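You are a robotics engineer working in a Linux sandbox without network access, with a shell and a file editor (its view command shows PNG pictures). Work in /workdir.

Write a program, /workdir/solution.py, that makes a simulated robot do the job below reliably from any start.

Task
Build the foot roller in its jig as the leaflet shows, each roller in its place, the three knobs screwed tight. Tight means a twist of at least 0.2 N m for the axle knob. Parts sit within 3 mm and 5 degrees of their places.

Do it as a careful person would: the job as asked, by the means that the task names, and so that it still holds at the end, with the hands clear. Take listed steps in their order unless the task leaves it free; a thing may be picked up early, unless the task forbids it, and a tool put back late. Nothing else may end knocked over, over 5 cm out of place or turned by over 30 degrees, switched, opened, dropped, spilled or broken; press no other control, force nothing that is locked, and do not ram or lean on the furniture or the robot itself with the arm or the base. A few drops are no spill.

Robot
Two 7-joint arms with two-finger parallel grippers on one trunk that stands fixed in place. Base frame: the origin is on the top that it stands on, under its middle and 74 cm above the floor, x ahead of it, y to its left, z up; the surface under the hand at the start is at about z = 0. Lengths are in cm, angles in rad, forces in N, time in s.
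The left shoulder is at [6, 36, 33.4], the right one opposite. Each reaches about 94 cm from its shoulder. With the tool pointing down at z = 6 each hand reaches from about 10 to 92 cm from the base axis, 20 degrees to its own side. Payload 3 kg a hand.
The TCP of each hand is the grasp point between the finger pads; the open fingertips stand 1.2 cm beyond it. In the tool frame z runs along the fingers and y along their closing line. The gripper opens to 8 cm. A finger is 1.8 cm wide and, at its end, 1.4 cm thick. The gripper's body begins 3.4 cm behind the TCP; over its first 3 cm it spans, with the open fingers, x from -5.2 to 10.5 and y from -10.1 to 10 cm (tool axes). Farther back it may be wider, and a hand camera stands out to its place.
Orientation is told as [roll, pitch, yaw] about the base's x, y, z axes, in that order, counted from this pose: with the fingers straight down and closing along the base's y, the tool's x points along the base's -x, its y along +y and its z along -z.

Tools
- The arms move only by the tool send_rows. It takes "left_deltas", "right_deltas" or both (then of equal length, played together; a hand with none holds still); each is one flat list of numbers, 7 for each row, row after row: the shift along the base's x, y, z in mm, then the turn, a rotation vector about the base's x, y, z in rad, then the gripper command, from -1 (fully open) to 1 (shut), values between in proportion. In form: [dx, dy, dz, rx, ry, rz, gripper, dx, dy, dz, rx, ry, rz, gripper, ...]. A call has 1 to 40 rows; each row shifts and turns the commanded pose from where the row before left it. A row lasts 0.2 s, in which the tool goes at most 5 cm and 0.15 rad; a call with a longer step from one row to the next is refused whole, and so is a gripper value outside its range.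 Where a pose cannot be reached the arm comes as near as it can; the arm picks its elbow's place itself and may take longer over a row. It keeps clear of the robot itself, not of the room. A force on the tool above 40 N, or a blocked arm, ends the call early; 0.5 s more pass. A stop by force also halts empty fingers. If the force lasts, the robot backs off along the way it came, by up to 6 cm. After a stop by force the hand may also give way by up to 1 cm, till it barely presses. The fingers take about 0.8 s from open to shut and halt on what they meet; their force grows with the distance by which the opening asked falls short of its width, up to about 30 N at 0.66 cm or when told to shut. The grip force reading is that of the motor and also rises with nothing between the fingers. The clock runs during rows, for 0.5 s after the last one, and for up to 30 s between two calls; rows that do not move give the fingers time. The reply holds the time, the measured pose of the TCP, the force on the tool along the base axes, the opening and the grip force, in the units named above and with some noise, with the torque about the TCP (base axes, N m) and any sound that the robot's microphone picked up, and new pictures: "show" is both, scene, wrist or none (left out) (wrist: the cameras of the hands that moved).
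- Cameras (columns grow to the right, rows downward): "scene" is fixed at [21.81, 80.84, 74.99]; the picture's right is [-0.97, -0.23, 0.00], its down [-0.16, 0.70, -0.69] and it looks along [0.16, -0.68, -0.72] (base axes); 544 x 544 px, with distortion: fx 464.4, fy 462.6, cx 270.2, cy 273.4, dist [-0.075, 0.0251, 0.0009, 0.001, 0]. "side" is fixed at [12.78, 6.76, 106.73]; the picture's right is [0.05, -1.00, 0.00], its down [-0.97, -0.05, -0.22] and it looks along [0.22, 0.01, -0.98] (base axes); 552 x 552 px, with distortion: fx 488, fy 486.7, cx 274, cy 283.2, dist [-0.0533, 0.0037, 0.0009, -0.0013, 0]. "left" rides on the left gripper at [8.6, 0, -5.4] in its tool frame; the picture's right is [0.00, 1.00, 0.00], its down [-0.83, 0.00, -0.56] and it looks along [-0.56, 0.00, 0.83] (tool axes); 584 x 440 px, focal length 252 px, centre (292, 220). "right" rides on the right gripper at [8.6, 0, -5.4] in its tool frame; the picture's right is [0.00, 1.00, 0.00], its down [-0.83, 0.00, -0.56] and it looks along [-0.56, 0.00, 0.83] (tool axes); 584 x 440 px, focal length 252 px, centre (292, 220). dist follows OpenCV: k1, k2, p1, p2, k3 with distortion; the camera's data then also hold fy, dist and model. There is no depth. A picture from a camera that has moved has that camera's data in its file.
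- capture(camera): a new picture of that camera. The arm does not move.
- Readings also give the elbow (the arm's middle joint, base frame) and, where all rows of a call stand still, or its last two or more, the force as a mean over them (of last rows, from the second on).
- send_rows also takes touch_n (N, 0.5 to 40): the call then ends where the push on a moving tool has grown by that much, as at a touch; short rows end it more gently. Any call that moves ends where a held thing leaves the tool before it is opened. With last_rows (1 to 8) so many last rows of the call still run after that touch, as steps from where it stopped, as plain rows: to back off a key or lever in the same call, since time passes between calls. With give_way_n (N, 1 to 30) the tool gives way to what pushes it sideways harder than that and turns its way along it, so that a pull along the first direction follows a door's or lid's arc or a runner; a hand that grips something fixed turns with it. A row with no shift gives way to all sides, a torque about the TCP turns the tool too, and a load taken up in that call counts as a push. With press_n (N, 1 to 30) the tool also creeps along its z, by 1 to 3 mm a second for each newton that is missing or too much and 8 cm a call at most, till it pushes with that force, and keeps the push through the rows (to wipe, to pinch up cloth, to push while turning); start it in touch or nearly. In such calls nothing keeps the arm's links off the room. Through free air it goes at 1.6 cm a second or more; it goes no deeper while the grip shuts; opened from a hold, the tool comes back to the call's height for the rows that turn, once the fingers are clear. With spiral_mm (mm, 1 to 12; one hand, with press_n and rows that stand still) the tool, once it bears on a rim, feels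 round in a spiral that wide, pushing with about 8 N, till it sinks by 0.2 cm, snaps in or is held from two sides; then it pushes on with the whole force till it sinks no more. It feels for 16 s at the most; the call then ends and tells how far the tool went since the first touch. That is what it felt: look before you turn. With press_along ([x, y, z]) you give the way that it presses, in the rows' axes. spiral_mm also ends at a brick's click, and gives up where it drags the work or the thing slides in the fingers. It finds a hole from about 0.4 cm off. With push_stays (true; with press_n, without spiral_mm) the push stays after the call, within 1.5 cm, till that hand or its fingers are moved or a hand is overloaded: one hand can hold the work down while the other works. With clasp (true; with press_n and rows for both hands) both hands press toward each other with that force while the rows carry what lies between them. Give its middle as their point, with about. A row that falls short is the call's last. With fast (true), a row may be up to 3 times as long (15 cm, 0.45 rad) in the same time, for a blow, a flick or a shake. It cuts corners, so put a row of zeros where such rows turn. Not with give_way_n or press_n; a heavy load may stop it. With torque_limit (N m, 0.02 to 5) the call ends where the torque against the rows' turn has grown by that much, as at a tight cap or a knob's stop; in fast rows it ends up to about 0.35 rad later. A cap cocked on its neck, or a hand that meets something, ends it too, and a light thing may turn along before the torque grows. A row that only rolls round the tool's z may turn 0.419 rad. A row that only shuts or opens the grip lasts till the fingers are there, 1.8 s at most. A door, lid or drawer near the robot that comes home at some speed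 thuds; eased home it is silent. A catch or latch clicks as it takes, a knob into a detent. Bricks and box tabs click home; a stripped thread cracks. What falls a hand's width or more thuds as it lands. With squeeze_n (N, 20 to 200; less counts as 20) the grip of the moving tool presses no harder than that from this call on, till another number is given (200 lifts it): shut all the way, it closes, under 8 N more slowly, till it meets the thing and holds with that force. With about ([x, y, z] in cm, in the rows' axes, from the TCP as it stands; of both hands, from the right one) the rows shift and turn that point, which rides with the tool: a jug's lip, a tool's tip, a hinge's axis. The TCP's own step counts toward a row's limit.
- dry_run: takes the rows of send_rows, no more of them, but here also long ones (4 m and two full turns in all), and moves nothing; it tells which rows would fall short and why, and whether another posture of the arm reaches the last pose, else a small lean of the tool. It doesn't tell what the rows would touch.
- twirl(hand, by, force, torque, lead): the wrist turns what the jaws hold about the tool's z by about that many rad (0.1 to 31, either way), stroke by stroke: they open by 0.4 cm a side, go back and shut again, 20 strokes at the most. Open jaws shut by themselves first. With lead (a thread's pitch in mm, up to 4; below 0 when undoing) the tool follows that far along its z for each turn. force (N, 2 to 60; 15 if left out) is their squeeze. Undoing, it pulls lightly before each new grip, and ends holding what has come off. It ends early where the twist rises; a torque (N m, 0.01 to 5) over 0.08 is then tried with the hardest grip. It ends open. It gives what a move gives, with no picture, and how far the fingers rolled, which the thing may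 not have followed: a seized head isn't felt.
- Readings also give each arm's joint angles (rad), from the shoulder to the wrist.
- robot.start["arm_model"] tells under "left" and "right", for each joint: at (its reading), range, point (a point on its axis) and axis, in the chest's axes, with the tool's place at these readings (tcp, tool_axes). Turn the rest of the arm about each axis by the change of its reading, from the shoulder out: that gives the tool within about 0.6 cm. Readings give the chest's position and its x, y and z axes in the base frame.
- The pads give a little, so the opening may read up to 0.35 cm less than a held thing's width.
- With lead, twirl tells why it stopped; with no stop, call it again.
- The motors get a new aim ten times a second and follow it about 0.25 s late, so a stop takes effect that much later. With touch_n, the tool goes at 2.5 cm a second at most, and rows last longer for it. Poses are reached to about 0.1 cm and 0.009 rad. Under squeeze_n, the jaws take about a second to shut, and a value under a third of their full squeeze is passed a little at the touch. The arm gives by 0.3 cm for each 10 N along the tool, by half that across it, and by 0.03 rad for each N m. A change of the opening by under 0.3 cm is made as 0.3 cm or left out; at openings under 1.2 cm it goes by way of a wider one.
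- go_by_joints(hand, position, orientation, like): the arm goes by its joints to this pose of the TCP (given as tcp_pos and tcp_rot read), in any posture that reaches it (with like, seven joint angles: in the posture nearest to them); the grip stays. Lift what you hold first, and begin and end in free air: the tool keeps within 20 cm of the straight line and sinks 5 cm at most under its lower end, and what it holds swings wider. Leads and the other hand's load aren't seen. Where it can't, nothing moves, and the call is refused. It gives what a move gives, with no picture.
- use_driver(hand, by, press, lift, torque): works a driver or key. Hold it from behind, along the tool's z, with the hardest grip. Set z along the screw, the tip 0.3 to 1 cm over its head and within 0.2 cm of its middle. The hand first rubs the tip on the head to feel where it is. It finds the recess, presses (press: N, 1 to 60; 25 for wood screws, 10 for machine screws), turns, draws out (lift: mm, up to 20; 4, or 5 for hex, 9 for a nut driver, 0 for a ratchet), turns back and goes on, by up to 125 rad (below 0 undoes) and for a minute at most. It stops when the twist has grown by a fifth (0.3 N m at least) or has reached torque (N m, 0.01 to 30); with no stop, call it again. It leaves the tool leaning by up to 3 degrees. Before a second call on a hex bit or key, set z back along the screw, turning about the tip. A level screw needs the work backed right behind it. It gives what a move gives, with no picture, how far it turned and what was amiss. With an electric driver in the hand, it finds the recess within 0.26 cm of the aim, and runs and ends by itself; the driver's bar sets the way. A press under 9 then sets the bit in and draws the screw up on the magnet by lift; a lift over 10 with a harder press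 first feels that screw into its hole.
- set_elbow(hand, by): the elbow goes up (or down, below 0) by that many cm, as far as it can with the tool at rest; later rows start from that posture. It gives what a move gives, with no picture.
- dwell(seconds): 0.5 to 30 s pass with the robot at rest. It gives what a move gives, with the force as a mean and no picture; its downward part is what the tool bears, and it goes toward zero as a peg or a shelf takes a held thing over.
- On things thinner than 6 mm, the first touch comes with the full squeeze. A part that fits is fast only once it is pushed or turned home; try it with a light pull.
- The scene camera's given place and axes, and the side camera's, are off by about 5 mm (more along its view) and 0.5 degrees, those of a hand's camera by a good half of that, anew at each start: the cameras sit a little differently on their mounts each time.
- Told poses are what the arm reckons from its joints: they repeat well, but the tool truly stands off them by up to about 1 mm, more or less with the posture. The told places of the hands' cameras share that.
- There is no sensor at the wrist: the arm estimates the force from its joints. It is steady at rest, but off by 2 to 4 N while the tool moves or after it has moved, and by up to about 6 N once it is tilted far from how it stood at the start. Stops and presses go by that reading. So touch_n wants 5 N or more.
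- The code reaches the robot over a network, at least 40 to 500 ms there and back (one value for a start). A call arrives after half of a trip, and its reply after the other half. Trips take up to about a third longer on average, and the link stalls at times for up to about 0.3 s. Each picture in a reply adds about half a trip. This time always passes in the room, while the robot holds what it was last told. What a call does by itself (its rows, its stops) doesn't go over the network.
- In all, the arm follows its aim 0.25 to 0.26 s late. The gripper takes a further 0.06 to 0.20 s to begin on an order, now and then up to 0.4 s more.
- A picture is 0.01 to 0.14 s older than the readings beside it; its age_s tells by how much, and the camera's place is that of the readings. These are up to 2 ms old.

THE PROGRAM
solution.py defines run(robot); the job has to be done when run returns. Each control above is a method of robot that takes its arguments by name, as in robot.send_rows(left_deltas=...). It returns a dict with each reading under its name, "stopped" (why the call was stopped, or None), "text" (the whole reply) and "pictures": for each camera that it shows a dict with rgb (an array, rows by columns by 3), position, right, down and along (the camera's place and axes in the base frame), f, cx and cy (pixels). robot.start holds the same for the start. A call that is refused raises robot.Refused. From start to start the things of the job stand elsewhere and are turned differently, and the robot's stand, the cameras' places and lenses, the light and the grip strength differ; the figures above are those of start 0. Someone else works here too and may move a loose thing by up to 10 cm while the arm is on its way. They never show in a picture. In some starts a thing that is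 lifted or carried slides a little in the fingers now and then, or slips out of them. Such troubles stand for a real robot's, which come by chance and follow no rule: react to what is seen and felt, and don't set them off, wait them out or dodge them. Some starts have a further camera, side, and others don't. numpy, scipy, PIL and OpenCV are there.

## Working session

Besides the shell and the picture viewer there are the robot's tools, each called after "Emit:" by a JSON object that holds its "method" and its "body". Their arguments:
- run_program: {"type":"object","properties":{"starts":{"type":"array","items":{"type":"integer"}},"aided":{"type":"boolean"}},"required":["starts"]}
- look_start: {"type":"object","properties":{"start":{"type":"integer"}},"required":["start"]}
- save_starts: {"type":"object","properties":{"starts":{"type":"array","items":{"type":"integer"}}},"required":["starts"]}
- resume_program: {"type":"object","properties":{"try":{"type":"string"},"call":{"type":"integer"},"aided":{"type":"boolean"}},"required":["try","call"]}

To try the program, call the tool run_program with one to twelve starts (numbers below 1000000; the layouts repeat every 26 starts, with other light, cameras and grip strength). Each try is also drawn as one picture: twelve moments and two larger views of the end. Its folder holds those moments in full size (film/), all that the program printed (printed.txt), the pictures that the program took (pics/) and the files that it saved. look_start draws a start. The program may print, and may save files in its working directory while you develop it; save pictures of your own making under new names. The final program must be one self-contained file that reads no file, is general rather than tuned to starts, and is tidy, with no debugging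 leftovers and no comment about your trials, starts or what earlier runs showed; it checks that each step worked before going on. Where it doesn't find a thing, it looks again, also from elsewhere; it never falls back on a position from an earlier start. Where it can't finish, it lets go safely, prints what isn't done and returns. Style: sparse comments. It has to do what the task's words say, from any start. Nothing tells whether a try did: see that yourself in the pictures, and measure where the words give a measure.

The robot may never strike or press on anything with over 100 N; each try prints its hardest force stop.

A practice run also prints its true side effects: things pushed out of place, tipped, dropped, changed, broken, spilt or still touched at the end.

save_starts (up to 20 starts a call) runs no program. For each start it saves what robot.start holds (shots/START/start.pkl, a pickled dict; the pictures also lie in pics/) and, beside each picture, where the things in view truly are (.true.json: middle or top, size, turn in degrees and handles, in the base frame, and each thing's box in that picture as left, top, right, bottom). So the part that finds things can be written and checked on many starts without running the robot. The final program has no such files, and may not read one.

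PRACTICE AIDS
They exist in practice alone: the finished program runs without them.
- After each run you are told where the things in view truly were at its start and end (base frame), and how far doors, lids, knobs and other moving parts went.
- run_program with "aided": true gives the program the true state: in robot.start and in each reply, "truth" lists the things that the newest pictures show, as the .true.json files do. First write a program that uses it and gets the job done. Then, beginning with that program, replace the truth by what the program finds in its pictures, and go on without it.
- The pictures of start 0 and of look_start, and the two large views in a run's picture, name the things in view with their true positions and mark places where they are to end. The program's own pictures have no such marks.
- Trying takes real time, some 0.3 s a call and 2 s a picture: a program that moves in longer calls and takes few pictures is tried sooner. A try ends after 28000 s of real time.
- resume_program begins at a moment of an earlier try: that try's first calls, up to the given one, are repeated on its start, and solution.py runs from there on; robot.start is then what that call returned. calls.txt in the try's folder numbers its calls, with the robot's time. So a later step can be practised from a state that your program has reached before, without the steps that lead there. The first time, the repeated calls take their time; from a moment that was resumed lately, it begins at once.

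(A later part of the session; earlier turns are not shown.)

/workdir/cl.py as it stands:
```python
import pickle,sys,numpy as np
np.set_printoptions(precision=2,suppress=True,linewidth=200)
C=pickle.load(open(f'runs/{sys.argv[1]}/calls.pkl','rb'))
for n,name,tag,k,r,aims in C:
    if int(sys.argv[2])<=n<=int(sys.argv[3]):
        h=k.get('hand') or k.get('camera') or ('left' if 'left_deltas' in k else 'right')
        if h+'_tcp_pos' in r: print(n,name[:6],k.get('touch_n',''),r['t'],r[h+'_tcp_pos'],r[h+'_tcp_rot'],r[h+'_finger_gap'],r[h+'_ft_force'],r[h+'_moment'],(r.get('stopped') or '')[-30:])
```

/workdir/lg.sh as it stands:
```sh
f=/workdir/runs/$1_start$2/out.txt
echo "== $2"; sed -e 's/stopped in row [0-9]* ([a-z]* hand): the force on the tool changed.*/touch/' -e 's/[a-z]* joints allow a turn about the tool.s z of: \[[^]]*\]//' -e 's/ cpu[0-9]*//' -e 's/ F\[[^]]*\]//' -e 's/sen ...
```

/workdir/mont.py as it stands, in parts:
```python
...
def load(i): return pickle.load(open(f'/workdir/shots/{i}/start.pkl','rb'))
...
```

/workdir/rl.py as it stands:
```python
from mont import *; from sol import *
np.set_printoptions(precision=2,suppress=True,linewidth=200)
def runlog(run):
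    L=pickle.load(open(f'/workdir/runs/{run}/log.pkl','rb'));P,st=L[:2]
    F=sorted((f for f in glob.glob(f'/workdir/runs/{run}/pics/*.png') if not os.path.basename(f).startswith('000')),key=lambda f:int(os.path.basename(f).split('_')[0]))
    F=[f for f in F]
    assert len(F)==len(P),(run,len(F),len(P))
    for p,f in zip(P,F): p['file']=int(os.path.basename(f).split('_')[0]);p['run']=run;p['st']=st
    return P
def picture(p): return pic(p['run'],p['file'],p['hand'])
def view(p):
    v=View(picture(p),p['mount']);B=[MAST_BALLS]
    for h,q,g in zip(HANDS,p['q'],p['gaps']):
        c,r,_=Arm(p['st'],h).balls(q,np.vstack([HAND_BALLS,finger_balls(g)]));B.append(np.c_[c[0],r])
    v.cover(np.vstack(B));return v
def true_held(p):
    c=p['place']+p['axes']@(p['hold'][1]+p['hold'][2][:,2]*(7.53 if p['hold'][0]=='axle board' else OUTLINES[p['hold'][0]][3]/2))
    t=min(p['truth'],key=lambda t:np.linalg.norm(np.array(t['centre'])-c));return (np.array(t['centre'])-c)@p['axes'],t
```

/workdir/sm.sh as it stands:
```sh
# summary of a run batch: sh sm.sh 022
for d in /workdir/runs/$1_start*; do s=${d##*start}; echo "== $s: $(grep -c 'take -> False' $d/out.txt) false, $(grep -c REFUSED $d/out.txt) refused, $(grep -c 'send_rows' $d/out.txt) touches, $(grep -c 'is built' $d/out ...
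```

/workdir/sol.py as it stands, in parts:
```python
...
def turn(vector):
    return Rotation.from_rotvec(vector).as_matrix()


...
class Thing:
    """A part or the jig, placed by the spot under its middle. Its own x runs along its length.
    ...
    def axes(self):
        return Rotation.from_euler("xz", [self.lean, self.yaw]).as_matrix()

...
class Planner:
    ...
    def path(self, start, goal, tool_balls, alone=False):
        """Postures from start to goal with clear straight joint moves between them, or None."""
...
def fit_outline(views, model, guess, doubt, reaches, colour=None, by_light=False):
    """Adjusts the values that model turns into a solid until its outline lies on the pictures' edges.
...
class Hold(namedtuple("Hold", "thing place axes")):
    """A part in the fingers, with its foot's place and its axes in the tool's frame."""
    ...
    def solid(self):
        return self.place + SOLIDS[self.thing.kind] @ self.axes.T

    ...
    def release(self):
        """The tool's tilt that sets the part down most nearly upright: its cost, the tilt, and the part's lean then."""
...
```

Emit:
{"method": "run_program", "body": {"starts": [60,72,69,30,53,42], "aided": true}}

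```text
start 60: the program ran to its end; ended at 1138 s after 404 calls; force stops 0; side effects: none; picture: runs/027_start60/film.png
truly, at the start (base frame, cm): axle board middle [4.3, -14.8, 7.5], turned -102.0 degrees; side board middle [29.1, 8.9, 0.8], turned 141.0 degrees; fluted roller middle [57.6, -32.0, 1.8], turned 50.0 degrees; studded roller middle [18.3, -9.2, 1.8], turned -64.0 degrees; fluted roller middle [52.0, -43.8, 1.8], turned 141.0 degrees; studded roller middle [46.1, -25.6, 1.8], turned 121.0 degrees; ridged roller middle [64.8, -38.0, 1.8], turned -126.0 degrees; studded roller middle [54.4, -20.8, 1.8], turned 74.0 degrees; fluted roller middle [44.1, -54.7, 1.8], turned -65.0 degrees; studded roller middle [47.7, -8.7, 1.8], turned -168.0 degrees; fluted roller middle [29.0, -42.8, 1.8], turned -142.0 degrees; axle knob middle [13.8, 8.7, 0.9], turned -11.0 degrees; axle knob middle [24.2, -17.3, 0.9], turned -27.0 degrees; axle knob middle [35.5, -26.8, 0.9], turned 90.0 degrees; foot roller leaflet middle [59.3, 3.9, 13.3], turned -45.0 degrees
truly, at the end (base frame, cm): axle board middle [36.5, -11.7, 8.3], turned -45.0 degrees; side board middle [36.4, -11.6, 14.1], turned 135.0 degrees; fluted roller middle [40.6, -15.7, 4.2], turned 22.0 degrees; studded roller middle [32.3, -7.5, 7.8], turned -92.0 degrees; fluted roller middle [32.4, -7.6, 4.2], turned 142.0 degrees; studded roller middle [36.5, -11.7, 4.2], turned 76.0 degrees; ridged roller middle [36.5, -11.7, 7.8], turned -153.0 degrees; studded roller middle [40.6, -15.7, 7.8], turned 50.0 degrees; fluted roller middle [40.6, -15.7, 11.4], turned -50.0 degrees; studded roller middle [36.4, -11.6, 11.4], turned 118.0 degrees; fluted roller middle [32.3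, -7.5, 11.4], turned -172.0 degrees; axle knob middle [32.3, -7.6, 15.8], turned 26.0 degrees; axle knob middle [36.5, -11.7, 15.8], turned -91.0 degrees; axle knob middle [40.6, -15.7, 15.8], turned -165.0 degrees

start 72: the program ran to its end; ended at 1175 s after 512 calls; force stops 0; side effects: none; picture: runs/027_start72/film.png
truly, at the start (base frame, cm): axle board middle [27.3, 41.9, 7.5], turned -71.0 degrees; side board middle [46.8, 43.9, 0.8], turned -54.0 degrees; fluted roller middle [32.1, -3.4, 1.8], turned -85.0 degrees; studded roller middle [21.7, -15.6, 1.8], turned 155.0 degrees; fluted roller middle [30.4, -12.0, 1.8], turned -4.0 degrees; studded roller middle [12.6, -18.9, 1.8], turned 101.0 degrees; ridged roller middle [22.0, -6.7, 1.8], turned 99.0 degrees; studded roller middle [40.5, -25.3, 1.8], turned 140.0 degrees; fluted roller middle [25.3, 10.1, 1.8], turned 93.0 degrees; studded roller middle [40.4, -15.5, 1.8], turned 133.0 degrees; fluted roller middle [42.4, -5.2, 1.8], turned -173.0 degrees; axle knob middle [17.4, 14.4, 0.9], turned -60.0 degrees; axle knob middle [22.5, 15.7, 0.9], turned -169.0 degrees; axle knob middle [44.1, 23.2, 0.9], turned 16.0 degrees; foot roller leaflet middle [58.4, 6.0, 13.3], turned -90.0 degrees
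truly, at the end (base frame, cm): axle board middle [37.5, 15.9, 8.3], turned -90.0 degrees; side board middle [37.5, 15.9, 14.1], turned 89.0 degrees; fluted roller middle [37.5, 10.2, 11.4], turned -145.0 degrees; studded roller middle [37.5, 10.1, 7.8], turned 35.0 degrees; fluted roller middle [37.6, 21.7, 11.4], turned 99.0 degrees; studded roller middle [37.6, 16.0, 11.4], turned 116.0 degrees; ridged roller middle [37.5, 16.0, 7.8], turned 69.0 degrees; studded roller middle [37.6, 21.7, 7.8], turned 175.0 degrees; fluted roller middle [37.6, 21.7, 4.2], turned 33.0 degrees; studded roller middle [37.5, 15.9, 4.2], turned 88.0 degrees; fluted roller middle [37.4, 10.2, 4.2], turned -83.0 degrees; axle knob middle [37.6, 21.7, 15.8], turned 17.0 degrees; axle knob middle [37.5, 15.9, 15.8], turned 63.0 degrees; axle knob middle [37.5, 10.1, 15.8], turned -77.0 degrees; foot roller leaflet middle [58.4, 6.0, 13.3], turned -90.0 degrees

start 69: the program ran to its end; ended at 1205 s after 618 calls; force stops 0; side effects: none; picture: runs/027_start69/film.png
truly, at the start (base frame, cm): axle board middle [27.1, 51.2, 7.5], turned -126.0 degrees; side board middle [42.8, 39.7, 0.8], turned 94.0 degrees; fluted roller middle [42.0, -17.5, 1.8], turned 90.0 degrees; studded roller middle [22.5, 35.2, 1.8], turned -87.0 degrees; fluted roller middle [39.9, -4.0, 1.8], turned -137.0 degrees; studded roller middle [37.6, -27.8, 1.8], turned 122.0 degrees; ridged roller middle [15.9, -19.3, 1.8], turned -172.0 degrees; studded roller middle [32.2, 0.0, 1.8], turned -100.0 degrees; fluted roller middle [11.4, 4.9, 1.8], turned 98.0 degrees; studded roller middle [25.4, 4.6, 1.8], turned -98.0 degrees; fluted roller middle [22.8, -8.4, 1.8], turned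 159.0 degrees; axle knob middle [44.8, 23.7, 0.9], turned 171.0 degrees; axle knob middle [27.3, 15.4, 0.9], turned -16.0 degrees; axle knob middle [27.8, -29.0, 0.9], turned -137.0 degrees; foot roller leaflet middle [66.5, 12.1, 13.3], turned -88.0 degrees
truly, at the end (base frame, cm): axle board middle [37.6, 14.1, 8.8], turned -89.0 degrees; side board middle [37.6, 14.4, 14.6], turned -89.0 degrees; fluted roller middle [37.6, 8.1, 4.9], turned 180.0 degrees; studded roller middle [37.6, 14.3, 11.8], turned 176.0 degrees; fluted roller middle [37.5, 19.7, 4.3], turned 118.0 degrees; studded roller middle [37.6, 19.8, 7.9], turned 121.0 degrees; ridged roller middle [37.6, 14.0, 8.2], turned -145.0 degrees; studded roller middle [37.7, 8.3, 8.5], turned -131.0 degrees; fluted roller middle [37.5, 20.1, 11.5], turned 64.0 degrees; studded roller middle [37.6, 13.8, 4.6], turned 174.0 degrees; fluted roller middle [37.6, 8.5, 12.1], turned 70.0 degrees; axle knob middle [37.6, 8.7, 16.5], turned -133.0 degrees; axle knob middle [37.6, 14.5, 16.8], turned -108.0 degrees; axle knob middle [32.1, -3.9, 0.9], turned -173.0 degrees; foot roller leaflet middle [66.5, 12.1, 13.3], turned -88.0 degrees

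start 30: the program ran to its end; ended at 2198 s after 1034 calls; force stops 0; side effects: none; picture: runs/027_start30/film.png
truly, at the start (base frame, cm): axle board middle [25.5, 55.3, 7.5], turned -79.0 degrees; side board middle [38.8, 41.5, 0.8], turned 68.0 degrees; fluted roller middle [49.1, 10.5, 1.8], turned -22.0 degrees; studded roller middle [10.0, 11.1, 1.8], turned -101.0 degrees; fluted roller middle [55.3, -16.5, 1.8], turned 40.0 degrees; studded roller middle [44.3, -1.1, 1.8], turned -86.0 degrees; ridged roller middle [14.3, -4.9, 1.8], turned 137.0 degrees; studded roller middle [26.0, -13.0, 1.8], turned 76.0 degrees; fluted roller middle [38.0, -2.0, 1.8], turned -1.0 degrees; studded roller middle [39.6, -11.8, 1.8], turned -36.0 degrees; fluted roller middle [7.0, -17.8, 1.8], turned -97.0 degrees; axle knob middle [49.1, 26.4, 0.9], turned 91.0 degrees; axle knob middle [31.4, 1.0, 0.9], turned 97.0 degrees; axle knob middle [27.1, 10.0, 0.9], turned 149.0 degrees; foot roller leaflet middle [66.1, 15.0, 13.3], turned -89.0 degrees
truly, at the end (base frame, cm): axle board middle [37.5, 16.0, 8.3], turned -90.0 degrees; side board middle [37.5, 15.9, 14.1], turned -89.0 degrees; fluted roller middle [37.6, 10.2, 11.4], turned -157.0 degrees; studded roller middle [37.5, 16.0, 11.4], turned 126.0 degrees; fluted roller middle [37.4, 21.8, 4.2], turned -141.0 degrees; studded roller middle [37.6, 10.2, 7.8], turned -175.0 degrees; ridged roller middle [37.5, 16.0, 7.8], turned 78.0 degrees; studded roller middle [37.5, 16.0, 4.2], turned 30.0 degrees; fluted roller middle [37.6, 10.1, 4.2], turned -76.0 degrees; studded roller middle [37.4, 21.8, 7.8], turned -64.0 degrees; fluted roller middle [37.4, 21.8, 11.4], turned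 85.0 degrees; axle knob middle [9.0, 26.5, 0.9], turned -4.0 degrees; axle knob middle [37.5, 10.2, 15.8], turned 76.0 degrees; axle knob middle [37.5, 16.0, 15.8], turned 121.0 degrees

start 53: the program ran to its end; ended at 1582 s after 861 calls; force stops 0; side effects: none; picture: runs/027_start53/film.png
truly, at the start (base frame, cm): axle board middle [17.9, 15.1, 7.5], turned -59.0 degrees; side board middle [49.8, 25.0, 0.8], turned 105.0 degrees; fluted roller middle [46.3, -13.5, 1.8], turned -7.0 degrees; studded roller middle [23.8, -36.7, 1.8], turned 169.0 degrees; fluted roller middle [29.2, -48.9, 1.8], turned -49.0 degrees; studded roller middle [56.3, -41.2, 1.8], turned -49.0 degrees; ridged roller middle [25.6, -10.1, 1.8], turned -12.0 degrees; studded roller middle [31.9, -22.9, 1.8], turned 45.0 degrees; fluted roller middle [13.5, -20.3, 1.8], turned 72.0 degrees; studded roller middle [47.1, 2.8, 1.8], turned 177.0 degrees; fluted roller middle [48.6, -47.1, 1.8], turned -143.0 degrees; axle knob middle [13.4, -4.0, 0.9], turned -179.0 degrees; axle knob middle [21.3, -1.1, 0.9], turned 137.0 degrees; axle knob middle [39.0, 11.3, 0.9], turned -114.0 degrees; foot roller leaflet middle [64.9, -9.1, 13.3], turned -95.0 degrees
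truly, at the end (base frame, cm): axle board middle [37.6, -3.8, 8.7], turned -91.0 degrees; side board middle [37.5, -4.1, 14.5], turned 89.0 degrees; fluted roller middle [37.5, -9.4, 4.3], turned -69.0 degrees; studded roller middle [37.6, 2.1, 8.5], turned -115.0 degrees; fluted roller middle [37.6, 1.8, 12.1], turned 27.0 degrees; studded roller middle [37.4, -9.6, 7.9], turned -65.0 degrees; ridged roller middle [37.6, -3.8, 8.2], turned 61.0 degrees; studded roller middle [37.6, -3.6, 4.6], turned -45.0 degrees; fluted roller middle [37.5, -9.8, 11.5], turned 103.0 degrees; studded roller middle [37.6, -4.0, 11.8], turned -112.0 degrees; fluted roller middle [37.6, 2.2, 4.9], turned 7.0 degrees; axle knob middle [37.6, 1.7, 16.5], turned -74.0 degrees; axle knob middle [37.5, -9.9, 15.9], turned -22.0 degrees; axle knob middle [37.6, -4.1, 16.2], turned -119.0 degrees

start 42: the program ran to its end; ended at 1049 s after 403 calls; force stops 0; side effects: none; picture: runs/027_start42/film.png
truly, at the start (base frame, cm): axle board middle [26.8, 41.8, 7.5], turned -107.0 degrees; side board middle [21.3, 21.6, 0.8], turned 2.0 degrees; fluted roller middle [39.4, -33.2, 1.8], turned 52.0 degrees; studded roller middle [22.8, -14.2, 1.8], turned -152.0 degrees; fluted roller middle [28.5, 7.2, 1.8], turned -162.0 degrees; studded roller middle [21.4, 13.2, 1.8], turned 160.0 degrees; ridged roller middle [14.6, -22.1, 1.8], turned 43.0 degrees; studded roller middle [53.8, -21.2, 1.8], turned -135.0 degrees; fluted roller middle [33.7, -9.4, 1.8], turned -177.0 degrees; studded roller middle [24.1, -26.0, 1.8], turned -51.0 degrees; fluted roller middle [16.8, 5.6, 1.8], turned -2.0 degrees; axle knob middle [42.1, 21.1, 0.9], turned -118.0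 degrees; axle knob middle [42.3, 32.8, 0.9], turned -149.0 degrees; axle knob middle [29.3, -19.4, 0.9], turned 24.0 degrees; foot roller leaflet middle [57.9, 9.2, 13.3], turned -91.0 degrees
truly, at the end (base frame, cm): axle board middle [37.5, 6.0, 8.3], turned -90.0 degrees; side board middle [37.5, 5.9, 14.1], turned -90.0 degrees; fluted roller middle [37.6, 11.7, 4.2], turned 36.0 degrees; studded roller middle [37.4, 0.1, 7.8], turned 75.0 degrees; fluted roller middle [37.4, 0.1, 4.2], turned -73.0 degrees; studded roller middle [37.5, 5.9, 4.2], turned 24.0 degrees; ridged roller middle [37.5, 5.9, 7.8], turned 69.0 degrees; studded roller middle [37.6, 11.7, 7.8], turned -135.0 degrees; fluted roller middle [37.4, 0.2, 11.4], turned -163.0 degrees; studded roller middle [37.5, 5.9, 11.4], turned 8.0 degrees; fluted roller middle [37.6, 11.8, 11.4], turned 60.0 degrees; axle knob middle [37.5, 11.8, 15.8], turned 103.0 degrees; axle knob middle [37.5, 0.2, 15.8], turned -178.0 degrees; axle knob middle [37.5, 6.0, 15.8], turned 65.0 degrees; foot roller leaflet middle [57.9, 9.2, 13.3], turned -91.0 degrees
```

```bash
cd /workdir; sh sm.sh 027; sh lg.sh 027 69 190 | sed -n 1,30p; sh lg.sh 027 53 190 | sed -n 1,22p
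```

```text
== 30: 1 false, 0 refused, 125 touches, 0 built, END 1034 2197.7 cpu 466 low shares [('kno', 0.75), ('kno', 0.0), ('kno', 0.0), ('kno', 0.0), ('kno', 0.0)]
 2 the knob does not go onto its stud.; 4 the knob SLIP.; 6 no knob part is in reach.; 1 Stopped: no knob part is in reach. Not fitted: knob;
== 42: 0 false, 0 refused, 21 touches, 1 built, END 403 1048.6 cpu 39 low shares []
== 53: 2 false, 0 refused, 193 touches, 1 built, END 861 1582.4 cpu 46 low shares []
 4 the knob does not go onto its stud.;
== 60: 0 false, 0 refused, 23 touches, 1 built, END 404 1137.4 cpu 33 low shares []
== 69: 0 false, 0 refused, 54 touches, 0 built, END 618 1204.9 cpu 54 low shares [('kno', 0.5), ('kno', 0.5)]
 1 the knob SLIP.; 6 the knob does not go onto its stud.; 1 Stopped: the knob does not go onto its stud. Not fitted: knob, knob;
== 72: 4 false, 0 refused, 56 touches, 1 built, END 512 1174.8 cpu 50 low shares []
 1 the knob does not go onto its stud.;
== 69
#0 t0 pic0 survey
#14 t27 pic4 calibrate left
  mount [-2.19 -2.72  5.24] [ 0.08 -0.28 -0.14] (array([37.51, 15.95,  0.  ]), np.float64(90.04))
#28 t58 pic10 calibrate right
  mount [-1.18  2.83 -0.6 ] [-0.15  0.03  0.05] (array([37.5 , 15.98,  0.  ]), np.float64(90.1))
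  missing set() 15
#42 t87 pic16 take right knob@[44.82 23.71] cost0.7 tilt0.00 yaw0.0
#53 t106 pic18 set_aside right
#60 t120 pic18 fit axle board,0,0.8
#60 t120 pic18 take left axle board@[26.67 50.97] cost6.8 tilt0.30 yaw-2.2
  #76 pic21 inhand axle board err(tool) [-0.12  0.01 -0.01] tilt 3 yaw -90.0 vs 90.2
  #78 {'touch_n': 6} [37.54 15.95  1.05] gap 0.95 touch
  #79 {'touch_n': 9} [37.54 15.97  1.04] gap 0.95 touch
#83 t157 pic22 fit fluted,-1,2.4
#83 t157 pic22 take right fluted@[ 41.7  -17.36] cost0.0 tilt0.00 yaw0.0
#103 t189 pic25 fit studded,0,2.4
#103 t189 pic25 take right studded@[25.44  4.5 ] cost0.1 tilt0.00 yaw-3.1
#122 t219 pic28 fit fluted,1,2.4
#122 t219 pic28 take right fluted@[39.85 -3.95] cost0.1 tilt0.00 yaw-2.9
#143 t254 pic31 fit studded,-1,6.0
#143 t254 pic31 take left studded@[32.26  0.01] cost0.1 tilt0.00 yaw-1.0
#164 t287 pic34 fit ridged,0,6.0
#164 t287 pic34 take left ridged@[ 15.87 -19.34] cost1.4 tilt0.00 yaw-2.1
  #180 {'touch_n': 6} [37.51 15.94 13.58] gap 4.35 touch
#185 t320 pic37 fit studded,1,6.0
#185 t320 pic37 take left studded@[ 37.66 -27.79] cost0.2 tilt0.00 yaw-1.6
#205 t353 pic40 fit fluted,-1,9.6
#205 t353 pic40 take left fluted@[22.75 -8.48] cost0.1 tilt0.00 yaw0.0
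  #220 {'touch_n': 6} [37.53 10.15 10.41] gap 4.34 touch
== 53
#0 t0 pic0 survey
#12 t21 pic4 calibrate left
  mount [ 0.56 -2.97  1.41] [ 0.22 -0.07 -0.07] (array([37.5, -4. ,  0. ]), np.float64(90.27))
#24 t40 pic9 calibrate right
  mount [-1.74 -1.97 -1.47] [ 0.17 -0.15 -0.06] (array([37.47, -4.02,  0.  ]), np.float64(89.84))
  missing set() 15
#34 t58 pic13 fit axle board,0,0.8
#34 t58 pic13 take right axle board@[17.57 14.76] cost3.3 tilt0.00 yaw2.1
  #51 pic16 inhand axle board err(tool) [-0.07 -0.04  0.03] tilt 0 yaw -90.0 vs 89.9
  #53 {'touch_n': 6} [37.51 -4.    0.75] gap 0.97 touch
  #54 {'touch_n': 9} [37.5  -4.01  0.74] gap 0.97 touch
#58 t93 pic17 fit fluted,-1,2.4
#58 t93 pic17 take right fluted@[ 46.39 -13.38] cost0.0 tilt0.00 yaw2.6
#77 t118 pic20 fit studded,0,2.4
#77 t118 pic20 take right studded@[47.04  2.83] cost0.1 tilt0.00 yaw-0.5
  take -> False
#85 t125 pic23 take left studded@[ 31.78 -22.84] cost0.1 tilt0.00 yaw0.0
#108 t162 pic26 fit fluted,1,2.4
#108 t162 pic26 take right fluted@[ 48.22 -46.86] cost0.1 tilt0.00 yaw-1.0
  #120 POSTURE [ 0.3   0.01 -0.3   1.96  0.    1.17 -2.26] [ 0.    0.01  0.    1.96 -0.    1.17 -2.26]
#128 t192 pic29 fit studded,-1,6.0
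```

```bash
cd /workdir && cat > t48.py <<'E'
from rl import *
import sys
for run in sys.argv[1:]:
    print(run);last=None
    for p in runlog(run):
        for t in p['truth'] or ():
            if 'axle board' in t['name']:
                cur=(t['centre'],t['yaw'],t['tilt'])
                if cur!=last: print('  ',p['n'],p['tag'],p['file'],cur)
                last=cur
E
python3 t48.py 027_start69 027_start53; python3 cl.py 027_start69 74 83 | cut -c1-150; python3 cl.py 027_start53 49 58 | cut -c1-150
```

```text
027_start69
   6 survey 7 ([27.1, 51.2, 7.5], -126.0, 0)
   76 seat_board 96 ([37.5, 17.7, 14.6], -90.0, 3)
   83 view_from 104 ([37.5, 15.8, 8.7], -90.0, 3)
   143 view_from 173 ([37.5, 15.7, 8.7], -90.0, 3)
   164 view_from 196 ([37.5, 15.9, 8.7], -90.0, 3)
   205 view_from 241 ([37.5, 15.8, 8.7], -90.0, 3)
   307 view_from 350 ([37.5, 15.8, 8.7], -89.0, 3)
   329 view_from 373 ([37.5, 15.7, 8.7], -90.0, 3)
   373 take 423 ([37.5, 15.8, 8.7], -90.0, 3)
   397 view_from 448 ([37.6, 14.2, 8.8], -90.0, 3)
   535 take 590 ([37.6, 14.1, 8.8], -90.0, 3)
   593 take 650 ([37.6, 14.1, 8.8], -89.0, 3)
027_start53
   4 survey 5 ([17.9, 15.1, 7.5], -59.0, 0)
   51 seat_board 63 ([37.5, -3.9, 14.8], -90.0, 0)
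   58 view_from 72 ([37.5, -4.0, 8.3], -90.0, 0)
   496 take 549 ([37.6, -3.2, 8.7], -91.0, 3)
   681 take 738 ([37.6, -3.3, 8.7], -91.0, 3)
   860 view_from 921 ([37.6, -3.8, 8.7], -91.0, 3)
74 go_by_  143.9 [37.49, 17.77, 19.99] [0.002, -0.297, -1.567] 0.95 [-1.2, 1.5, -1.1] [-0.17, -0.04, 0.08] 
77 send_r  146.0 [37.49, 15.93, 15.41] [-0.002, -0.283, -1.56] 0.95 [-2.1, 1.9, -1.1] [-0.08, -0.09, 0.22] 
78 send_r 6 148.9 [37.58, 15.95, 14.14] [0.0, -0.283, -1.562] 0.95 [-1.7, 1.2, -2.2] [-0.14, -0.2, 0.16] , as far along as the tool got
79 send_r 9 150.5 [37.55, 15.97, 14.13] [0.0, -0.283, -1.564] 0.95 [-1.5, 0.4, -1.0] [-0.05, -0.18, 0.2] , as far along as the tool got
80 send_r  151.9 [37.55, 15.97, 14.13] [0.0, -0.283, -1.562] 3.56 [-1.4, -0.1, -0.3] [-0.02, -0.15, 0.18] 
81 send_r  153.3 [37.48, 17.82, 19.96] [-0.002, -0.283, -1.562] 3.56 [-1.8, 0.2, 1.0] [0.05, -0.15, 0.08] 
82 go_by_  157.2 [33.51, 15.89, 25.96] [0.0, -0.003, 0.0] 3.56 [-2.1, 0.3, -0.6] [0.02, -0.15, 0.03] 
49 go_by_  81.0 [37.43, -3.97, 19.67] [-0.004, 0.004, 1.571] 0.97 [-0.6, -1.5, -0.5] [0.19, -0.09, -0.08] 
52 send_r  83.0 [37.42, -4.03, 14.84] [-0.004, 0.004, 1.571] 0.97 [-1.6, -1.0, -1.7] [0.18, -0.39, 0.01] 
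53 send_r 6 85.9 [37.47, -4.02, 13.19] [-0.004, 0.004, 1.571] 0.97 [-1.1, -0.8, 0.0] [0.03, -0.28, 0.01] , as far along as the tool got
54 send_r 9 87.3 [37.46, -4.03, 13.18] [-0.004, 0.004, 1.571] 0.97 [-2.2, -0.1, 0.5] [-0.01, -0.28, -0.01] , as far along as the tool got
55 send_r  88.3 [37.46, -4.03, 13.18] [-0.004, 0.004, 1.571] 3.46 [-2.4, -0.1, 1.3] [0.08, -0.29, -0.01] 
56 send_r  89.5 [37.5, -4.08, 19.67] [-0.004, 0.004, 1.571] 3.46 [-0.8, -1.4, 0.0] [0.1, -0.14, -0.03] 
57 go_by_  92.6 [41.45, -3.99, 26.03] [-0.002, 0.0, -3.142] 3.46 [-0.5, -0.8, -0.1] [0.36, -0.17, -0.12] 
```

```bash
cd /workdir && sed -i "s/if 'axle board' in t\['name'\]/if os.environ.get('K','axle board') in t['name']/" t48.py; K="side board" python3 t48.py 027_start53 027_start69 027_start30 027_start72; sh lg.sh 027 53 150 | sed -n '/side board,0/,$p' | grep -v "touch_n': 9" | head -60
```

```text
027_start53
   4 survey 5 ([49.8, 25.0, 0.8], 105.0, 0)
   290 seat_board 330 ([37.5, -4.0, 20.7], 90.0, 0)
   298 view_from 339 ([37.5, -4.0, 14.2], 90.0, 0)
   341 take 387 ([37.5, -4.0, 14.2], 89.0, 0)
   368 view_from 418 ([37.5, -4.0, 14.1], 89.0, 0)
   496 take 549 ([37.6, -3.5, 14.6], 89.0, 3)
   681 take 738 ([37.6, -3.6, 14.6], 89.0, 3)
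   773 take 831 ([37.6, -3.6, 14.5], 89.0, 3)
   860 view_from 921 ([37.5, -4.1, 14.5], 89.0, 3)
027_start69
   6 survey 7 ([42.8, 39.7, 0.8], 94.0, 0)
   322 seat_board 366 ([37.5, 15.9, 20.7], -90.0, 0)
   329 view_from 373 ([37.5, 16.0, 14.5], -90.0, 3)
   373 take 423 ([37.4, 16.1, 14.5], -89.0, 3)
   397 view_from 448 ([37.5, 14.5, 14.6], -89.0, 3)
   477 take 531 ([37.6, 14.5, 14.6], -89.0, 3)
027_start30
   5 survey 6 ([38.8, 41.5, 0.8], 68.0, 0)
   299 seat_board 339 ([37.5, 16.1, 20.7], -90.0, 0)
   314 view_from 355 ([37.6, 15.9, 14.5], -91.0, 3)
   410 take 455 ([37.6, 15.8, 14.5], -90.0, 3)
   497 recover 545 ([37.6, 15.7, 14.5], -90.0, 2)
   563 view_from 614 ([37.6, 16.0, 14.2], -90.0, 0)
   633 view_from 688 ([37.5, 16.0, 14.2], -90.0, 0)
   797 view_from 859 ([37.5, 15.9, 14.1], -89.0, 0)
027_start72
   4 survey 5 ([46.8, 43.9, 0.8], -54.0, 0)
   287 seat_board 325 ([37.5, 15.9, 20.7], 90.0, 0)
   294 view_from 333 ([37.5, 15.9, 14.2], 90.0, 0)
   327 view_from 368 ([37.6, 15.9, 14.2], 90.0, 0)
   344 take 388 ([37.5, 15.9, 14.2], 89.0, 0)
   374 view_from 422 ([37.5, 15.9, 14.1], 89.0, 0)
   476 take 526 ([37.5, 16.0, 14.1], 89.0, 0)
   511 view_from 564 ([37.5, 15.9, 14.1], 89.0, 0)
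#274 t398 pic51 fit side board,0,13.4
#274 t398 pic51 take left side board@[49.62 25.1 ] cost0.2 tilt0.00 yaw-1.3
  #290 pic54 inhand side board err(tool) [-0.01  0.02  0.01] tilt 0 yaw 90.0 vs -90.1
  #292 {'touch_n': 6} [37.5  -3.96 13.41] gap 5.19 touch
  #296 POSTURE [ 0.3  -0.01 -0.3   1.7   0.    1.45 -2.26] [-0.   -0.    0.    1.69 -0.    1.45 -2.26]
#298 t433 pic55 fit knob,-1,15.0
#298 t433 pic55 take left knob@[21.21 -1.1 ] cost0.1 tilt0.00 yaw-2.9
  #313 {'touch_n': 6} [37.87 -9.74 15.84] gap 2.58 touch
  #317 {'touch_n': 6} [37.51 -9.74 15.52] gap 2.56 touch
  tighten 318
  #319 twirl {'by': 2.3} [37.51 -9.75 16.96] gap 4.07 fingers rolled: 2.304 strokes: 2
  #320 twirl {'by': -12.3} [37.51 -9.73 17.46] gap 2.56 fingers rolled: -4.712 strokes: 2 stopped: it has come off its thread and is still held
  tighten 328
  #329 twirl {'by': 2.3} [37.51 -9.79 16.99] gap 4.09 fingers rolled: 2.304 strokes: 2
  #331 twirl {'by': 14.0} [37.46 -9.74 16.73] gap 4.12 fingers rolled: 13.998 strokes: 6
  #333 twirl {'by': 14.0} [37.4  -9.77 16.49] gap 4.18 fingers rolled: 13.998 strokes: 6
  #335 twirl {'by': 14.0} [37.48 -9.71 16.46] gap 4.22 fingers rolled: 7.54 strokes: 5 stopped: the twist at the wrist rose to the torque asked for
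#335 t647 pic58 fit knob,0,15.0
#335 t647 pic58 take left knob@[39.07 11.19] cost3.7 tilt0.00 yaw-1.6
  #353 {'touch_n': 6} [37.84 -4.04 15.83] gap 2.5 touch
  #357 {'touch_n': 6} [37.53 -4.03 15.54] gap 2.5 touch
  tighten 358
  #359 twirl {'by': 2.3} [37.5  -3.92 16.97] gap 3.91 fingers rolled: 2.304 strokes: 2
  #361 twirl {'by': 14.0} [37.4  -3.98 16.72] gap 3.91 fingers rolled: 13.998 strokes: 6
  #363 twirl {'by': 14.0} [37.47 -3.94 16.49] gap 4.09 fingers rolled: 13.998 strokes: 6
  #365 twirl {'by': 14.0} [37.43 -3.99 16.55] gap 4.14 fingers rolled: 7.645 strokes: 5 stopped: the twist at the wrist rose to the torque asked for
#368 t841 pic61 fit knob,1,15.0
#368 t841 pic61 take left knob@[13.39 -4.02] cost8.3 tilt0.45 yaw2.6
#380 t858 pic63 set_aside left
#388 t874 pic63 take left knob@[54. 38.] cost0.1 tilt0.00 yaw2.9
  #403 {'touch_n': 6} [37.79  1.69 15.85] gap 2.56 touch
  #407 {'touch_n': 6} [37.51  1.72 15.82] gap 2.56 touch
  #411 {'touch_n': 6} [37.49  1.67 15.52] gap 2.5 touch
  #415 {'touch_n': 6} [37.85  1.78 16.51] gap 2.5 touch
  #419 {'touch_n': 6} [37.55  1.71 16.47] gap 2.5 touch
  #423 {'touch_n': 6} [37.46  1.7  16.49] gap 2.5 touch
  #427 {'touch_n': 6} [37.47  1.67 16.49] gap 2.5 touch
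  #431 {'touch_n': 6} [37.48  1.68 16.5 ] gap 2.5 touch
  #435 {'touch_n': 6} [37.5   1.71 16.48] gap 2.5 touch
  #439 {'touch_n': 6} [37.49  1.69 16.49] gap 2.5 touch
  #443 {'touch_n': 6} [37.5   1.69 16.49] gap 2.5 touch
  #447 {'touch_n': 6} [37.47  1.67 16.49] gap 2.5 touch
  #451 {'touch_n': 6} [37.46  1.67 16.48] gap 2.5 touch
  #455 {'touch_n': 6} [37.49  1.77 16.49] gap 2.5 touch
  #459 {'touch_n': 6} [37.47  1.75 16.48] gap 2.5 touch
  #463 {'touch_n': 6} [37.42  1.73 16.47] gap 2.5 touch
  #467 {'touch_n': 6} [37.51  1.73 16.48] gap 2.5 touch
  #471 {'touch_n': 6} [37.53  1.76 16.49] gap 2.5 touch
  #475 {'touch_n': 6} [37.48  1.72 16.48] gap 2.5 touch
  #479 {'touch_n': 6} [37.51  1.72 16.51] gap 2.5 touch
Trying again: the knob does not go onto its stud.
#482 t985 pic65 recover the knob does not go onto its stud
#483 t986 pic65 set_aside left
  #489 {'touch_n': 6} [24.03 -8.    0.1 ] gap 2.5 touch
#492 t1000 pic65 fit knob,1,15.0
#492 t1000 pic65 take left knob@[24. -8.] cost0.0 tilt0.00 yaw-0.5
  #508 {'touch_n': 6} [37.82  1.69 16.53] gap 2.5 touch
  #512 {'touch_n': 6} [37.55  1.67 16.53] gap 2.5 touch
  #516 {'touch_n': 6} [37.48  1.67 16.54] gap 2.5 touch
  #520 {'touch_n': 6} [37.51  1.78 16.51] gap 2.5 touch
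```

```bash
cd /workdir && cat > t49.py <<'E'
import pickle,glob,numpy as np
for f in sorted(glob.glob('runs/02[2367]_start*/calls.pkl')):
    C=pickle.load(open(f,'rb'));seq=[];out=[]
    for n,name,tag,k,r,aims in C:
        h=k.get('hand') or ('left' if 'left_deltas' in k else 'right')
        if tag!='screw_knob':
            if seq: out.append(seq)
            seq=[];continue
        if k.get('touch_n')==9 or (k.get('touch_n')==6 and not r['stopped']): seq.append((n,r[h+'_tcp_pos'][2],r[h+'_finger_gap'],r[h+'_ft_force'][2]))
        if name=='twirl' and not any(s[1] is None for s in seq): seq.append((n,None,r[h+'_tcp_pos'][2],0))
    for s in out:
        T=[x for x in s if x[1]]
        if not T: continue
        ch=abs(T[-1][2]-T[0][2])>0.035 or max(x[2] for x in T)-min(x[2] for x in T)>0.035
        tw=[x[2] for x in s if not x[1]]
        print(f[5:-10],T[0][0],'top %.2f'%T[0][1],'gap',T[0][2],'n',len(T)-1,'drop %.2f'%(T[0][1]-T[-1][1]),'F',T[-1][3],'rise',tw and round(tw[0]-T[-1][1],2),'CHANGE '+' '.join(f'{x[1]}/{x[2]}' for x in T[:9]) if ch else '')
E
python3 t49.py > v/k.txt; wc -l v/k.txt; awk '{print $6}' v/k.txt | sort | uniq -c | tr '\n' ' '; echo; awk '{print $8}' v/k.txt | sort -n | uniq -c | tr '\n' ' '; echo;  awk '{print $10}' v/k.txt | sort -n | uniq -c | tr '\n' ' '; echo; awk '{print $14}' v/k.txt | sort -n | uniq -c | tr '\n' ' '; echo; grep CHANGE v/k.txt; awk '$8>6' v/k.txt | grep -v CHANGE
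```

```text
117 v/k.txt
      2 2.46       7 2.48       6 2.49      15 2.5      16 2.51       4 2.52       2 2.53       2 2.54       1 2.55       3 2.56       7 2.57       4 2.58       2 2.59       3 2.6       1 2.61       3 2.62       1 2.63      11 2.64       9 2.65       6 2.66       9 2.67       1 2.68       1 2.69       1 2.7 
      8 0      71 1       6 2       9 3       3 4       3 5       1 6       1 7       3 8       1 11      10 16       1 19 
      1 -0.66       1 -0.22       8 0.00       1 0.04       2 0.05       1 0.06       1 0.09       1 0.12       1 0.13       1 0.15       1 0.16       1 0.17       1 0.22       1 0.24       1 0.25       7 0.28       7 0.29      20 0.30      22 0.31      19 0.32      12 0.33       5 0.34       1 0.37       1 0.53 
      1 -0.94       3 -0.35       2 -0.34       3 -0.33       1 -0.31       5 -0.3       3 -0.29       1 -0.28       3 -0.27       5 -0.26       3 -0.25       3 -0.24       3 -0.23       2 -0.22       2 -0.21       1 -0.2       2 -0.18       1 -0.17       1 -0.15       1 -0.09       2 -0.07       3 -0.06       6 -0.05      15 -0.04      11 -0.03       4 -0.02       4 -0.01       2 0.0      18 []       1 0.08       1 0.18       1 0.21       1 0.22       1 0.25       1 0.72 
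022_start20 350 top 17.32 gap 2.59 n 2 drop 0.32 F 0.5 rise -0.29 CHANGE 17.32/2.59 17.28/2.58 17.0/2.48
023_start25 337 top 17.42 gap 2.57 n 1 drop 0.34 F -4.4 rise 0.25 CHANGE 17.42/2.57 17.08/2.48
023_start28 343 top 17.33 gap 2.62 n 1 drop 0.31 F 0.3 rise -0.3 CHANGE 17.33/2.62 17.02/2.58
023_start30 404 top 17.34 gap 2.57 n 8 drop 0.32 F -0.7 rise -0.17 CHANGE 17.34/2.57 17.35/2.57 17.35/2.57 17.32/2.57 17.33/2.57 17.34/2.57 17.33/2.57 17.3/2.57 17.02/2.5
023_start30 491 top 17.26 gap 2.54 n 5 drop 0.22 F -1.2 rise -0.07 CHANGE 17.26/2.54 17.27/2.54 17.28/2.54 17.28/2.5 17.28/2.5 17.04/2.5
023_start36 413 top 17.31 gap 2.65 n 1 drop 0.32 F 0.9 rise -0.3 CHANGE 17.31/2.65 16.99/2.52
026_start63 382 top 17.32 gap 2.56 n 3 drop 0.30 F 1.6 rise -0.03 CHANGE 17.32/2.56 17.01/2.51 17.36/2.51 17.02/2.51
026_start69 454 top 17.35 gap 2.6 n 3 drop 0.33 F -0.1 rise -0.03 CHANGE 17.35/2.6 17.03/2.51 17.35/2.51 17.02/2.51
026_start72 418 top 17.36 gap 2.57 n 3 drop 0.33 F 1.6 rise -0.04 CHANGE 17.36/2.57 17.03/2.48 17.35/2.48 17.03/2.48
026_start75 605 top 17.33 gap 2.6 n 3 drop 0.25 F -2.2 rise 0.08 CHANGE 17.33/2.6 17.0/2.5 17.3/2.5 17.08/2.5
027_start30 331 top 17.46 gap 2.57 n 16 drop 0.12 F 0.4 rise [] CHANGE 17.46/2.57 17.43/2.57 17.43/2.57 17.42/2.57 17.41/2.57 17.41/2.57 17.4/2.57 17.39/2.54 17.35/2.5
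027_start30 618 top 17.35 gap 2.65 n 1 drop 0.32 F 1.1 rise -0.01 CHANGE 17.35/2.65 17.03/2.61
027_start42 380 top 17.32 gap 2.56 n 3 drop 0.53 F 1.5 rise -0.06 CHANGE 17.32/2.56 17.02/2.51 17.06/2.49 16.79/2.49
027_start53 404 top 17.32 gap 2.56 n 19 drop -0.66 F -0.4 rise [] CHANGE 17.32/2.56 17.24/2.56 16.99/2.5 17.98/2.5 17.94/2.5 17.95/2.5 17.96/2.5 17.97/2.5 17.94/2.5
027_start60 317 top 17.33 gap 2.55 n 1 drop 0.33 F 10.1 rise -0.03 CHANGE 17.33/2.55 17.0/2.5
027_start72 397 top 17.35 gap 2.57 n 16 drop 0.05 F 1.5 rise [] CHANGE 17.35/2.57 17.35/2.57 17.32/2.57 17.32/2.57 17.33/2.57 17.33/2.57 17.33/2.57 17.32/2.54 17.3/2.51
023_start25 413 top 18.12 gap 2.64 n 16 drop 0.09 F -0.3 rise [] 
023_start25 506 top 18.14 gap 2.64 n 16 drop 0.13 F -0.1 rise [] 
023_start28 284 top 17.32 gap 2.51 n 8 drop 0.33 F 0.1 rise -0.22 
023_start36 348 top 17.41 gap 2.52 n 8 drop 0.33 F 8.5 rise -0.2 
026_start75 411 top 17.62 gap 2.5 n 16 drop 0.15 F -0.9 rise [] 
026_start75 502 top 17.35 gap 2.5 n 7 drop 0.33 F 6.2 rise -0.02 
027_start30 422 top 17.84 gap 2.46 n 16 drop -0.22 F 0.2 rise [] 
027_start30 513 top 17.43 gap 2.69 n 11 drop 0.17 F 1.1 rise -0.06 
027_start53 509 top 18.01 gap 2.5 n 16 drop 0.04 F -0.7 rise [] 
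027_start53 602 top 18.04 gap 2.5 n 16 drop 0.05 F 0.5 rise [] 
027_start53 694 top 18.03 gap 2.5 n 16 drop 0.06 F 1.0 rise [] 
027_start53 786 top 18.02 gap 2.5 n 16 drop 0.32 F 0.7 rise 0.0 
```

```bash
cd /workdir && cat > t50.py <<'E'
from rl import *
import sys
def fit2(view,place,axes,hold,doubt,reaches=(1.2,0.6,0.3)):
    level=turn([0.0,-hold.release()[1],0.0])
    def moved(v):
        s=turn(level@v[3:]);return Hold(hold.thing,s@hold.place+level@v[:3],s@hold.axes)
    v,sup=fit_outline([view],lambda v:place+moved(v).solid()@axes.T,np.zeros(6),doubt,reaches,'board')
    return moved(v),v,sup
for run in sorted(os.path.basename(d) for d in glob.glob('runs/02[2367]_start*')+glob.glob('runs/01[36]_start*')):
    try: P=runlog(run)
    except Exception as e: continue
    for p in P:
        if p['hold'] and p['hold'][0]=='axle board' and p['tag']=='seat_board':
            v=view(p);hold=Hold(Thing('axle board',[0,0,0]),p['hold'][1],p['hold'][2]);t=[t for t in p['truth'] if 'axle board' in t['name']][0];s=''
            for d in ([0.1,0.02,0.5,0.01,0.01,0.1],[0.1,0.02,0.5,0.01,0.05,0.1]):
                h,val,sup=fit2(v,p['place'],p['axes'],hold,d)
                up=p['axes']@h.axes[:,2];c=p['place']+p['axes']@h.place+7.53*up
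                s+=f" | {np.degrees(np.arccos(up[2])):.1f} {val[[0,2]]} e{(np.array(t['centre'])-c)@p['axes']} {sup:.2f}"
            print(run[:3],run[9:],'htilt %.2f'%hold.release()[1],'ang %3.0f'%np.degrees(np.arccos(abs(hold.axes[1,0]))),'true',t['tilt'],s)
E
python3 t50.py > v/h.txt; grep -v "true 0" v/h.txt; grep "true 0" v/h.txt | tail -22
```

```text
016 9 htilt -0.00 ang  90 true 2  | 0.8 [0.16 0.53] e[ 0.03  0.05 -0.15] 0.82 | 1.3 [0.05 0.54] e[ 0.09  0.05 -0.16] 0.83
023 24 htilt -0.00 ang   0 true 1  | 0.7 [-0.11  0.61] e[ 0.15  0.04 -0.05] 0.76 | 1.1 [-0.03  0.65] e[ 0.11  0.03 -0.09] 0.76
023 41 htilt 0.00 ang  45 true 5  | 2.4 [0.33 0.37] e[-0.26 -0.05  0.03] 0.59 | 4.0 [0.03 0.48] e[-0.09 -0.06 -0.07] 0.58
023 42 htilt -0.00 ang  90 true 2  | 1.5 [-0.16  0.62] e[ 0.06 -0.06 -0.13] 0.80 | 2.4 [0.  0.6] e[-0.03 -0.06 -0.1 ] 0.81
026 41 htilt 0.00 ang  45 true 4  | 1.9 [0.29 0.13] e[-0.28 -0.01 -0.02] 0.60 | 3.2 [0.02 0.2 ] e[-0.12 -0.02 -0.09] 0.59
027 30 htilt -0.30 ang  90 true 1  | 0.4 [-0.03  0.07] e[ 0.07 -0.06 -0.09] 0.57 | 0.7 [-0.    0.07] e[ 0.07 -0.06 -0.1 ] 0.57
027 42 htilt -0.30 ang  45 true 3  | 1.3 [-0.23  0.04] e[0.31 0.06 0.13] 0.48 | 2.5 [-0.01  0.21] e[ 0.14  0.04 -0.  ] 0.50
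027 69 htilt -0.30 ang  90 true 3  | 0.9 [-0.03  0.12] e[-0.05  0.01 -0.16] 0.57 | 2.9 [-0.    0.05] e[ 0.14  0.01 -0.14] 0.60
027 72 htilt -0.30 ang  45 true 3  | 2.3 [-0.3   0.13] e[ 0.27 -0.06 -0.11] 0.57 | 3.6 [-0.02  0.25] e[ 0.09 -0.07 -0.17] 0.57
022 5 htilt 0.00 ang  90 true 0  | 0.9 [-0.12  0.12] e[-0.12 -0.08 -0.14] 0.92 | 1.3 [-0.05  0.14] e[-0.16 -0.08 -0.16] 0.92
023 22 htilt -0.00 ang  90 true 0  | 0.2 [0.02 0.69] e[-0.05  0.07 -0.09] 0.92 | 0.2 [0.02 0.69] e[-0.05  0.07 -0.09] 0.91
023 25 htilt 0.00 ang  90 true 0  | 0.3 [0.02 0.16] e[-0.01  0.03 -0.14] 0.89 | 0.3 [0.02 0.16] e[-0.01  0.03 -0.14] 0.89
023 26 htilt 0.00 ang  90 true 0  | 0.1 [-0.02  0.12] e[ 0.02  0.   -0.05] 0.85 | 0.2 [-0.    0.12] e[ 0.01  0.   -0.05] 0.85
023 28 htilt 0.00 ang  90 true 0  | 0.4 [0.02 0.1 ] e[-0.02 -0.08 -0.18] 0.86 | 0.5 [0.04 0.1 ] e[-0.03 -0.08 -0.18] 0.86
023 30 htilt 0.00 ang  90 true 0  | 0.1 [0.02 0.06] e[-0.07  0.06 -0.06] 0.82 | 0.1 [0.02 0.06] e[-0.07  0.06 -0.06] 0.82
023 33 htilt 0.00 ang  45 true 0  | 0.2 [0.03 0.15] e[-0.03 -0.   -0.08] 0.83 | 0.2 [0.02 0.15] e[-0.02 -0.   -0.08] 0.83
023 36 htilt -0.00 ang  45 true 0  | 0.4 [-0.02  0.31] e[ 0.04 -0.01 -0.32] 0.76 | 0.4 [-0.02  0.31] e[ 0.04 -0.01 -0.32] 0.76
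023 45 htilt 0.00 ang  90 true 0  | 0.2 [0.07 0.07] e[ 0.06 -0.06 -0.02] 0.96 | 0.2 [0.07 0.07] e[ 0.06 -0.06 -0.02] 0.96
023 55 htilt 0.00 ang  90 true 0  | 0.1 [-0.    0.07] e[ 0.01  0.06 -0.04] 0.85 | 0.2 [0.   0.07] e[ 0.01  0.06 -0.04] 0.85
026 24 htilt 0.00 ang  45 true 0  | 0.1 [0.02 0.01] e[-0.01  0.02 -0.05] 0.86 | 0.1 [0.02 0.01] e[-0.01  0.02 -0.05] 0.86
026 25 htilt -0.00 ang  90 true 0  | 0.3 [0.01 0.14] e[ 0.    0.07 -0.12] 0.93 | 0.4 [0.03 0.14] e[-0.01  0.07 -0.12] 0.93
026 50 htilt 0.00 ang   0 true 0  | 0.4 [-0.07  0.04] e[ 0.1  -0.   -0.11] 0.93 | 0.4 [-0.06  0.04] e[ 0.09 -0.   -0.11] 0.93
026 53 htilt 0.00 ang  90 true 0  | 0.1 [0.01 0.01] e[-0.02 -0.02 -0.07] 0.91 | 0.1 [0.02 0.01] e[-0.03 -0.02 -0.07] 0.91
026 57 htilt 0.00 ang  90 true 0  | 0.2 [-0.01  0.04] e[-0.01  0.01 -0.  ] 0.77 | 0.3 [0.01 0.04] e[-0.02  0.01 -0.  ] 0.77
026 63 htilt 0.00 ang  90 true 0  | 0.3 [0.08 0.17] e[-0.04  0.05 -0.08] 0.89 | 0.4 [0.06 0.17] e[-0.03  0.05 -0.08] 0.89
026 66 htilt -0.00 ang  90 true 0  | 0.2 [0.05 0.05] e[-0.08  0.09 -0.06] 0.85 | 0.3 [0.03 0.05] e[-0.07  0.09 -0.06] 0.85
026 69 htilt 0.00 ang  90 true 0  | 0.1 [0.04 0.14] e[-0.04 -0.04 -0.06] 0.86 | 0.2 [0.04 0.14] e[-0.04 -0.04 -0.06] 0.86
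026 72 htilt 0.00 ang  90 true 0  | 0.2 [0.04 0.2 ] e[-0.    0.01 -0.18] 0.87 | 0.1 [0.03 0.2 ] e[-0.    0.01 -0.18] 0.87
026 75 htilt 0.00 ang  90 true 0  | 0.4 [-0.01  0.44] e[-0.07 -0.04 -0.12] 0.96 | 0.5 [0.02 0.45] e[-0.08 -0.04 -0.13] 0.95
027 53 htilt 0.00 ang  90 true 0  | 0.1 [-0.01  0.07] e[-0.05 -0.04 -0.04] 0.91 | 0.1 [0.01 0.07] e[-0.06 -0.04 -0.04] 0.92
027 60 htilt 0.45 ang   0 true 0  | 0.5 [-0.03  0.14] e[-0.   -0.   -0.03] 0.88 | 0.6 [0.   0.14] e[-0.02 -0.   -0.04] 0.89
```

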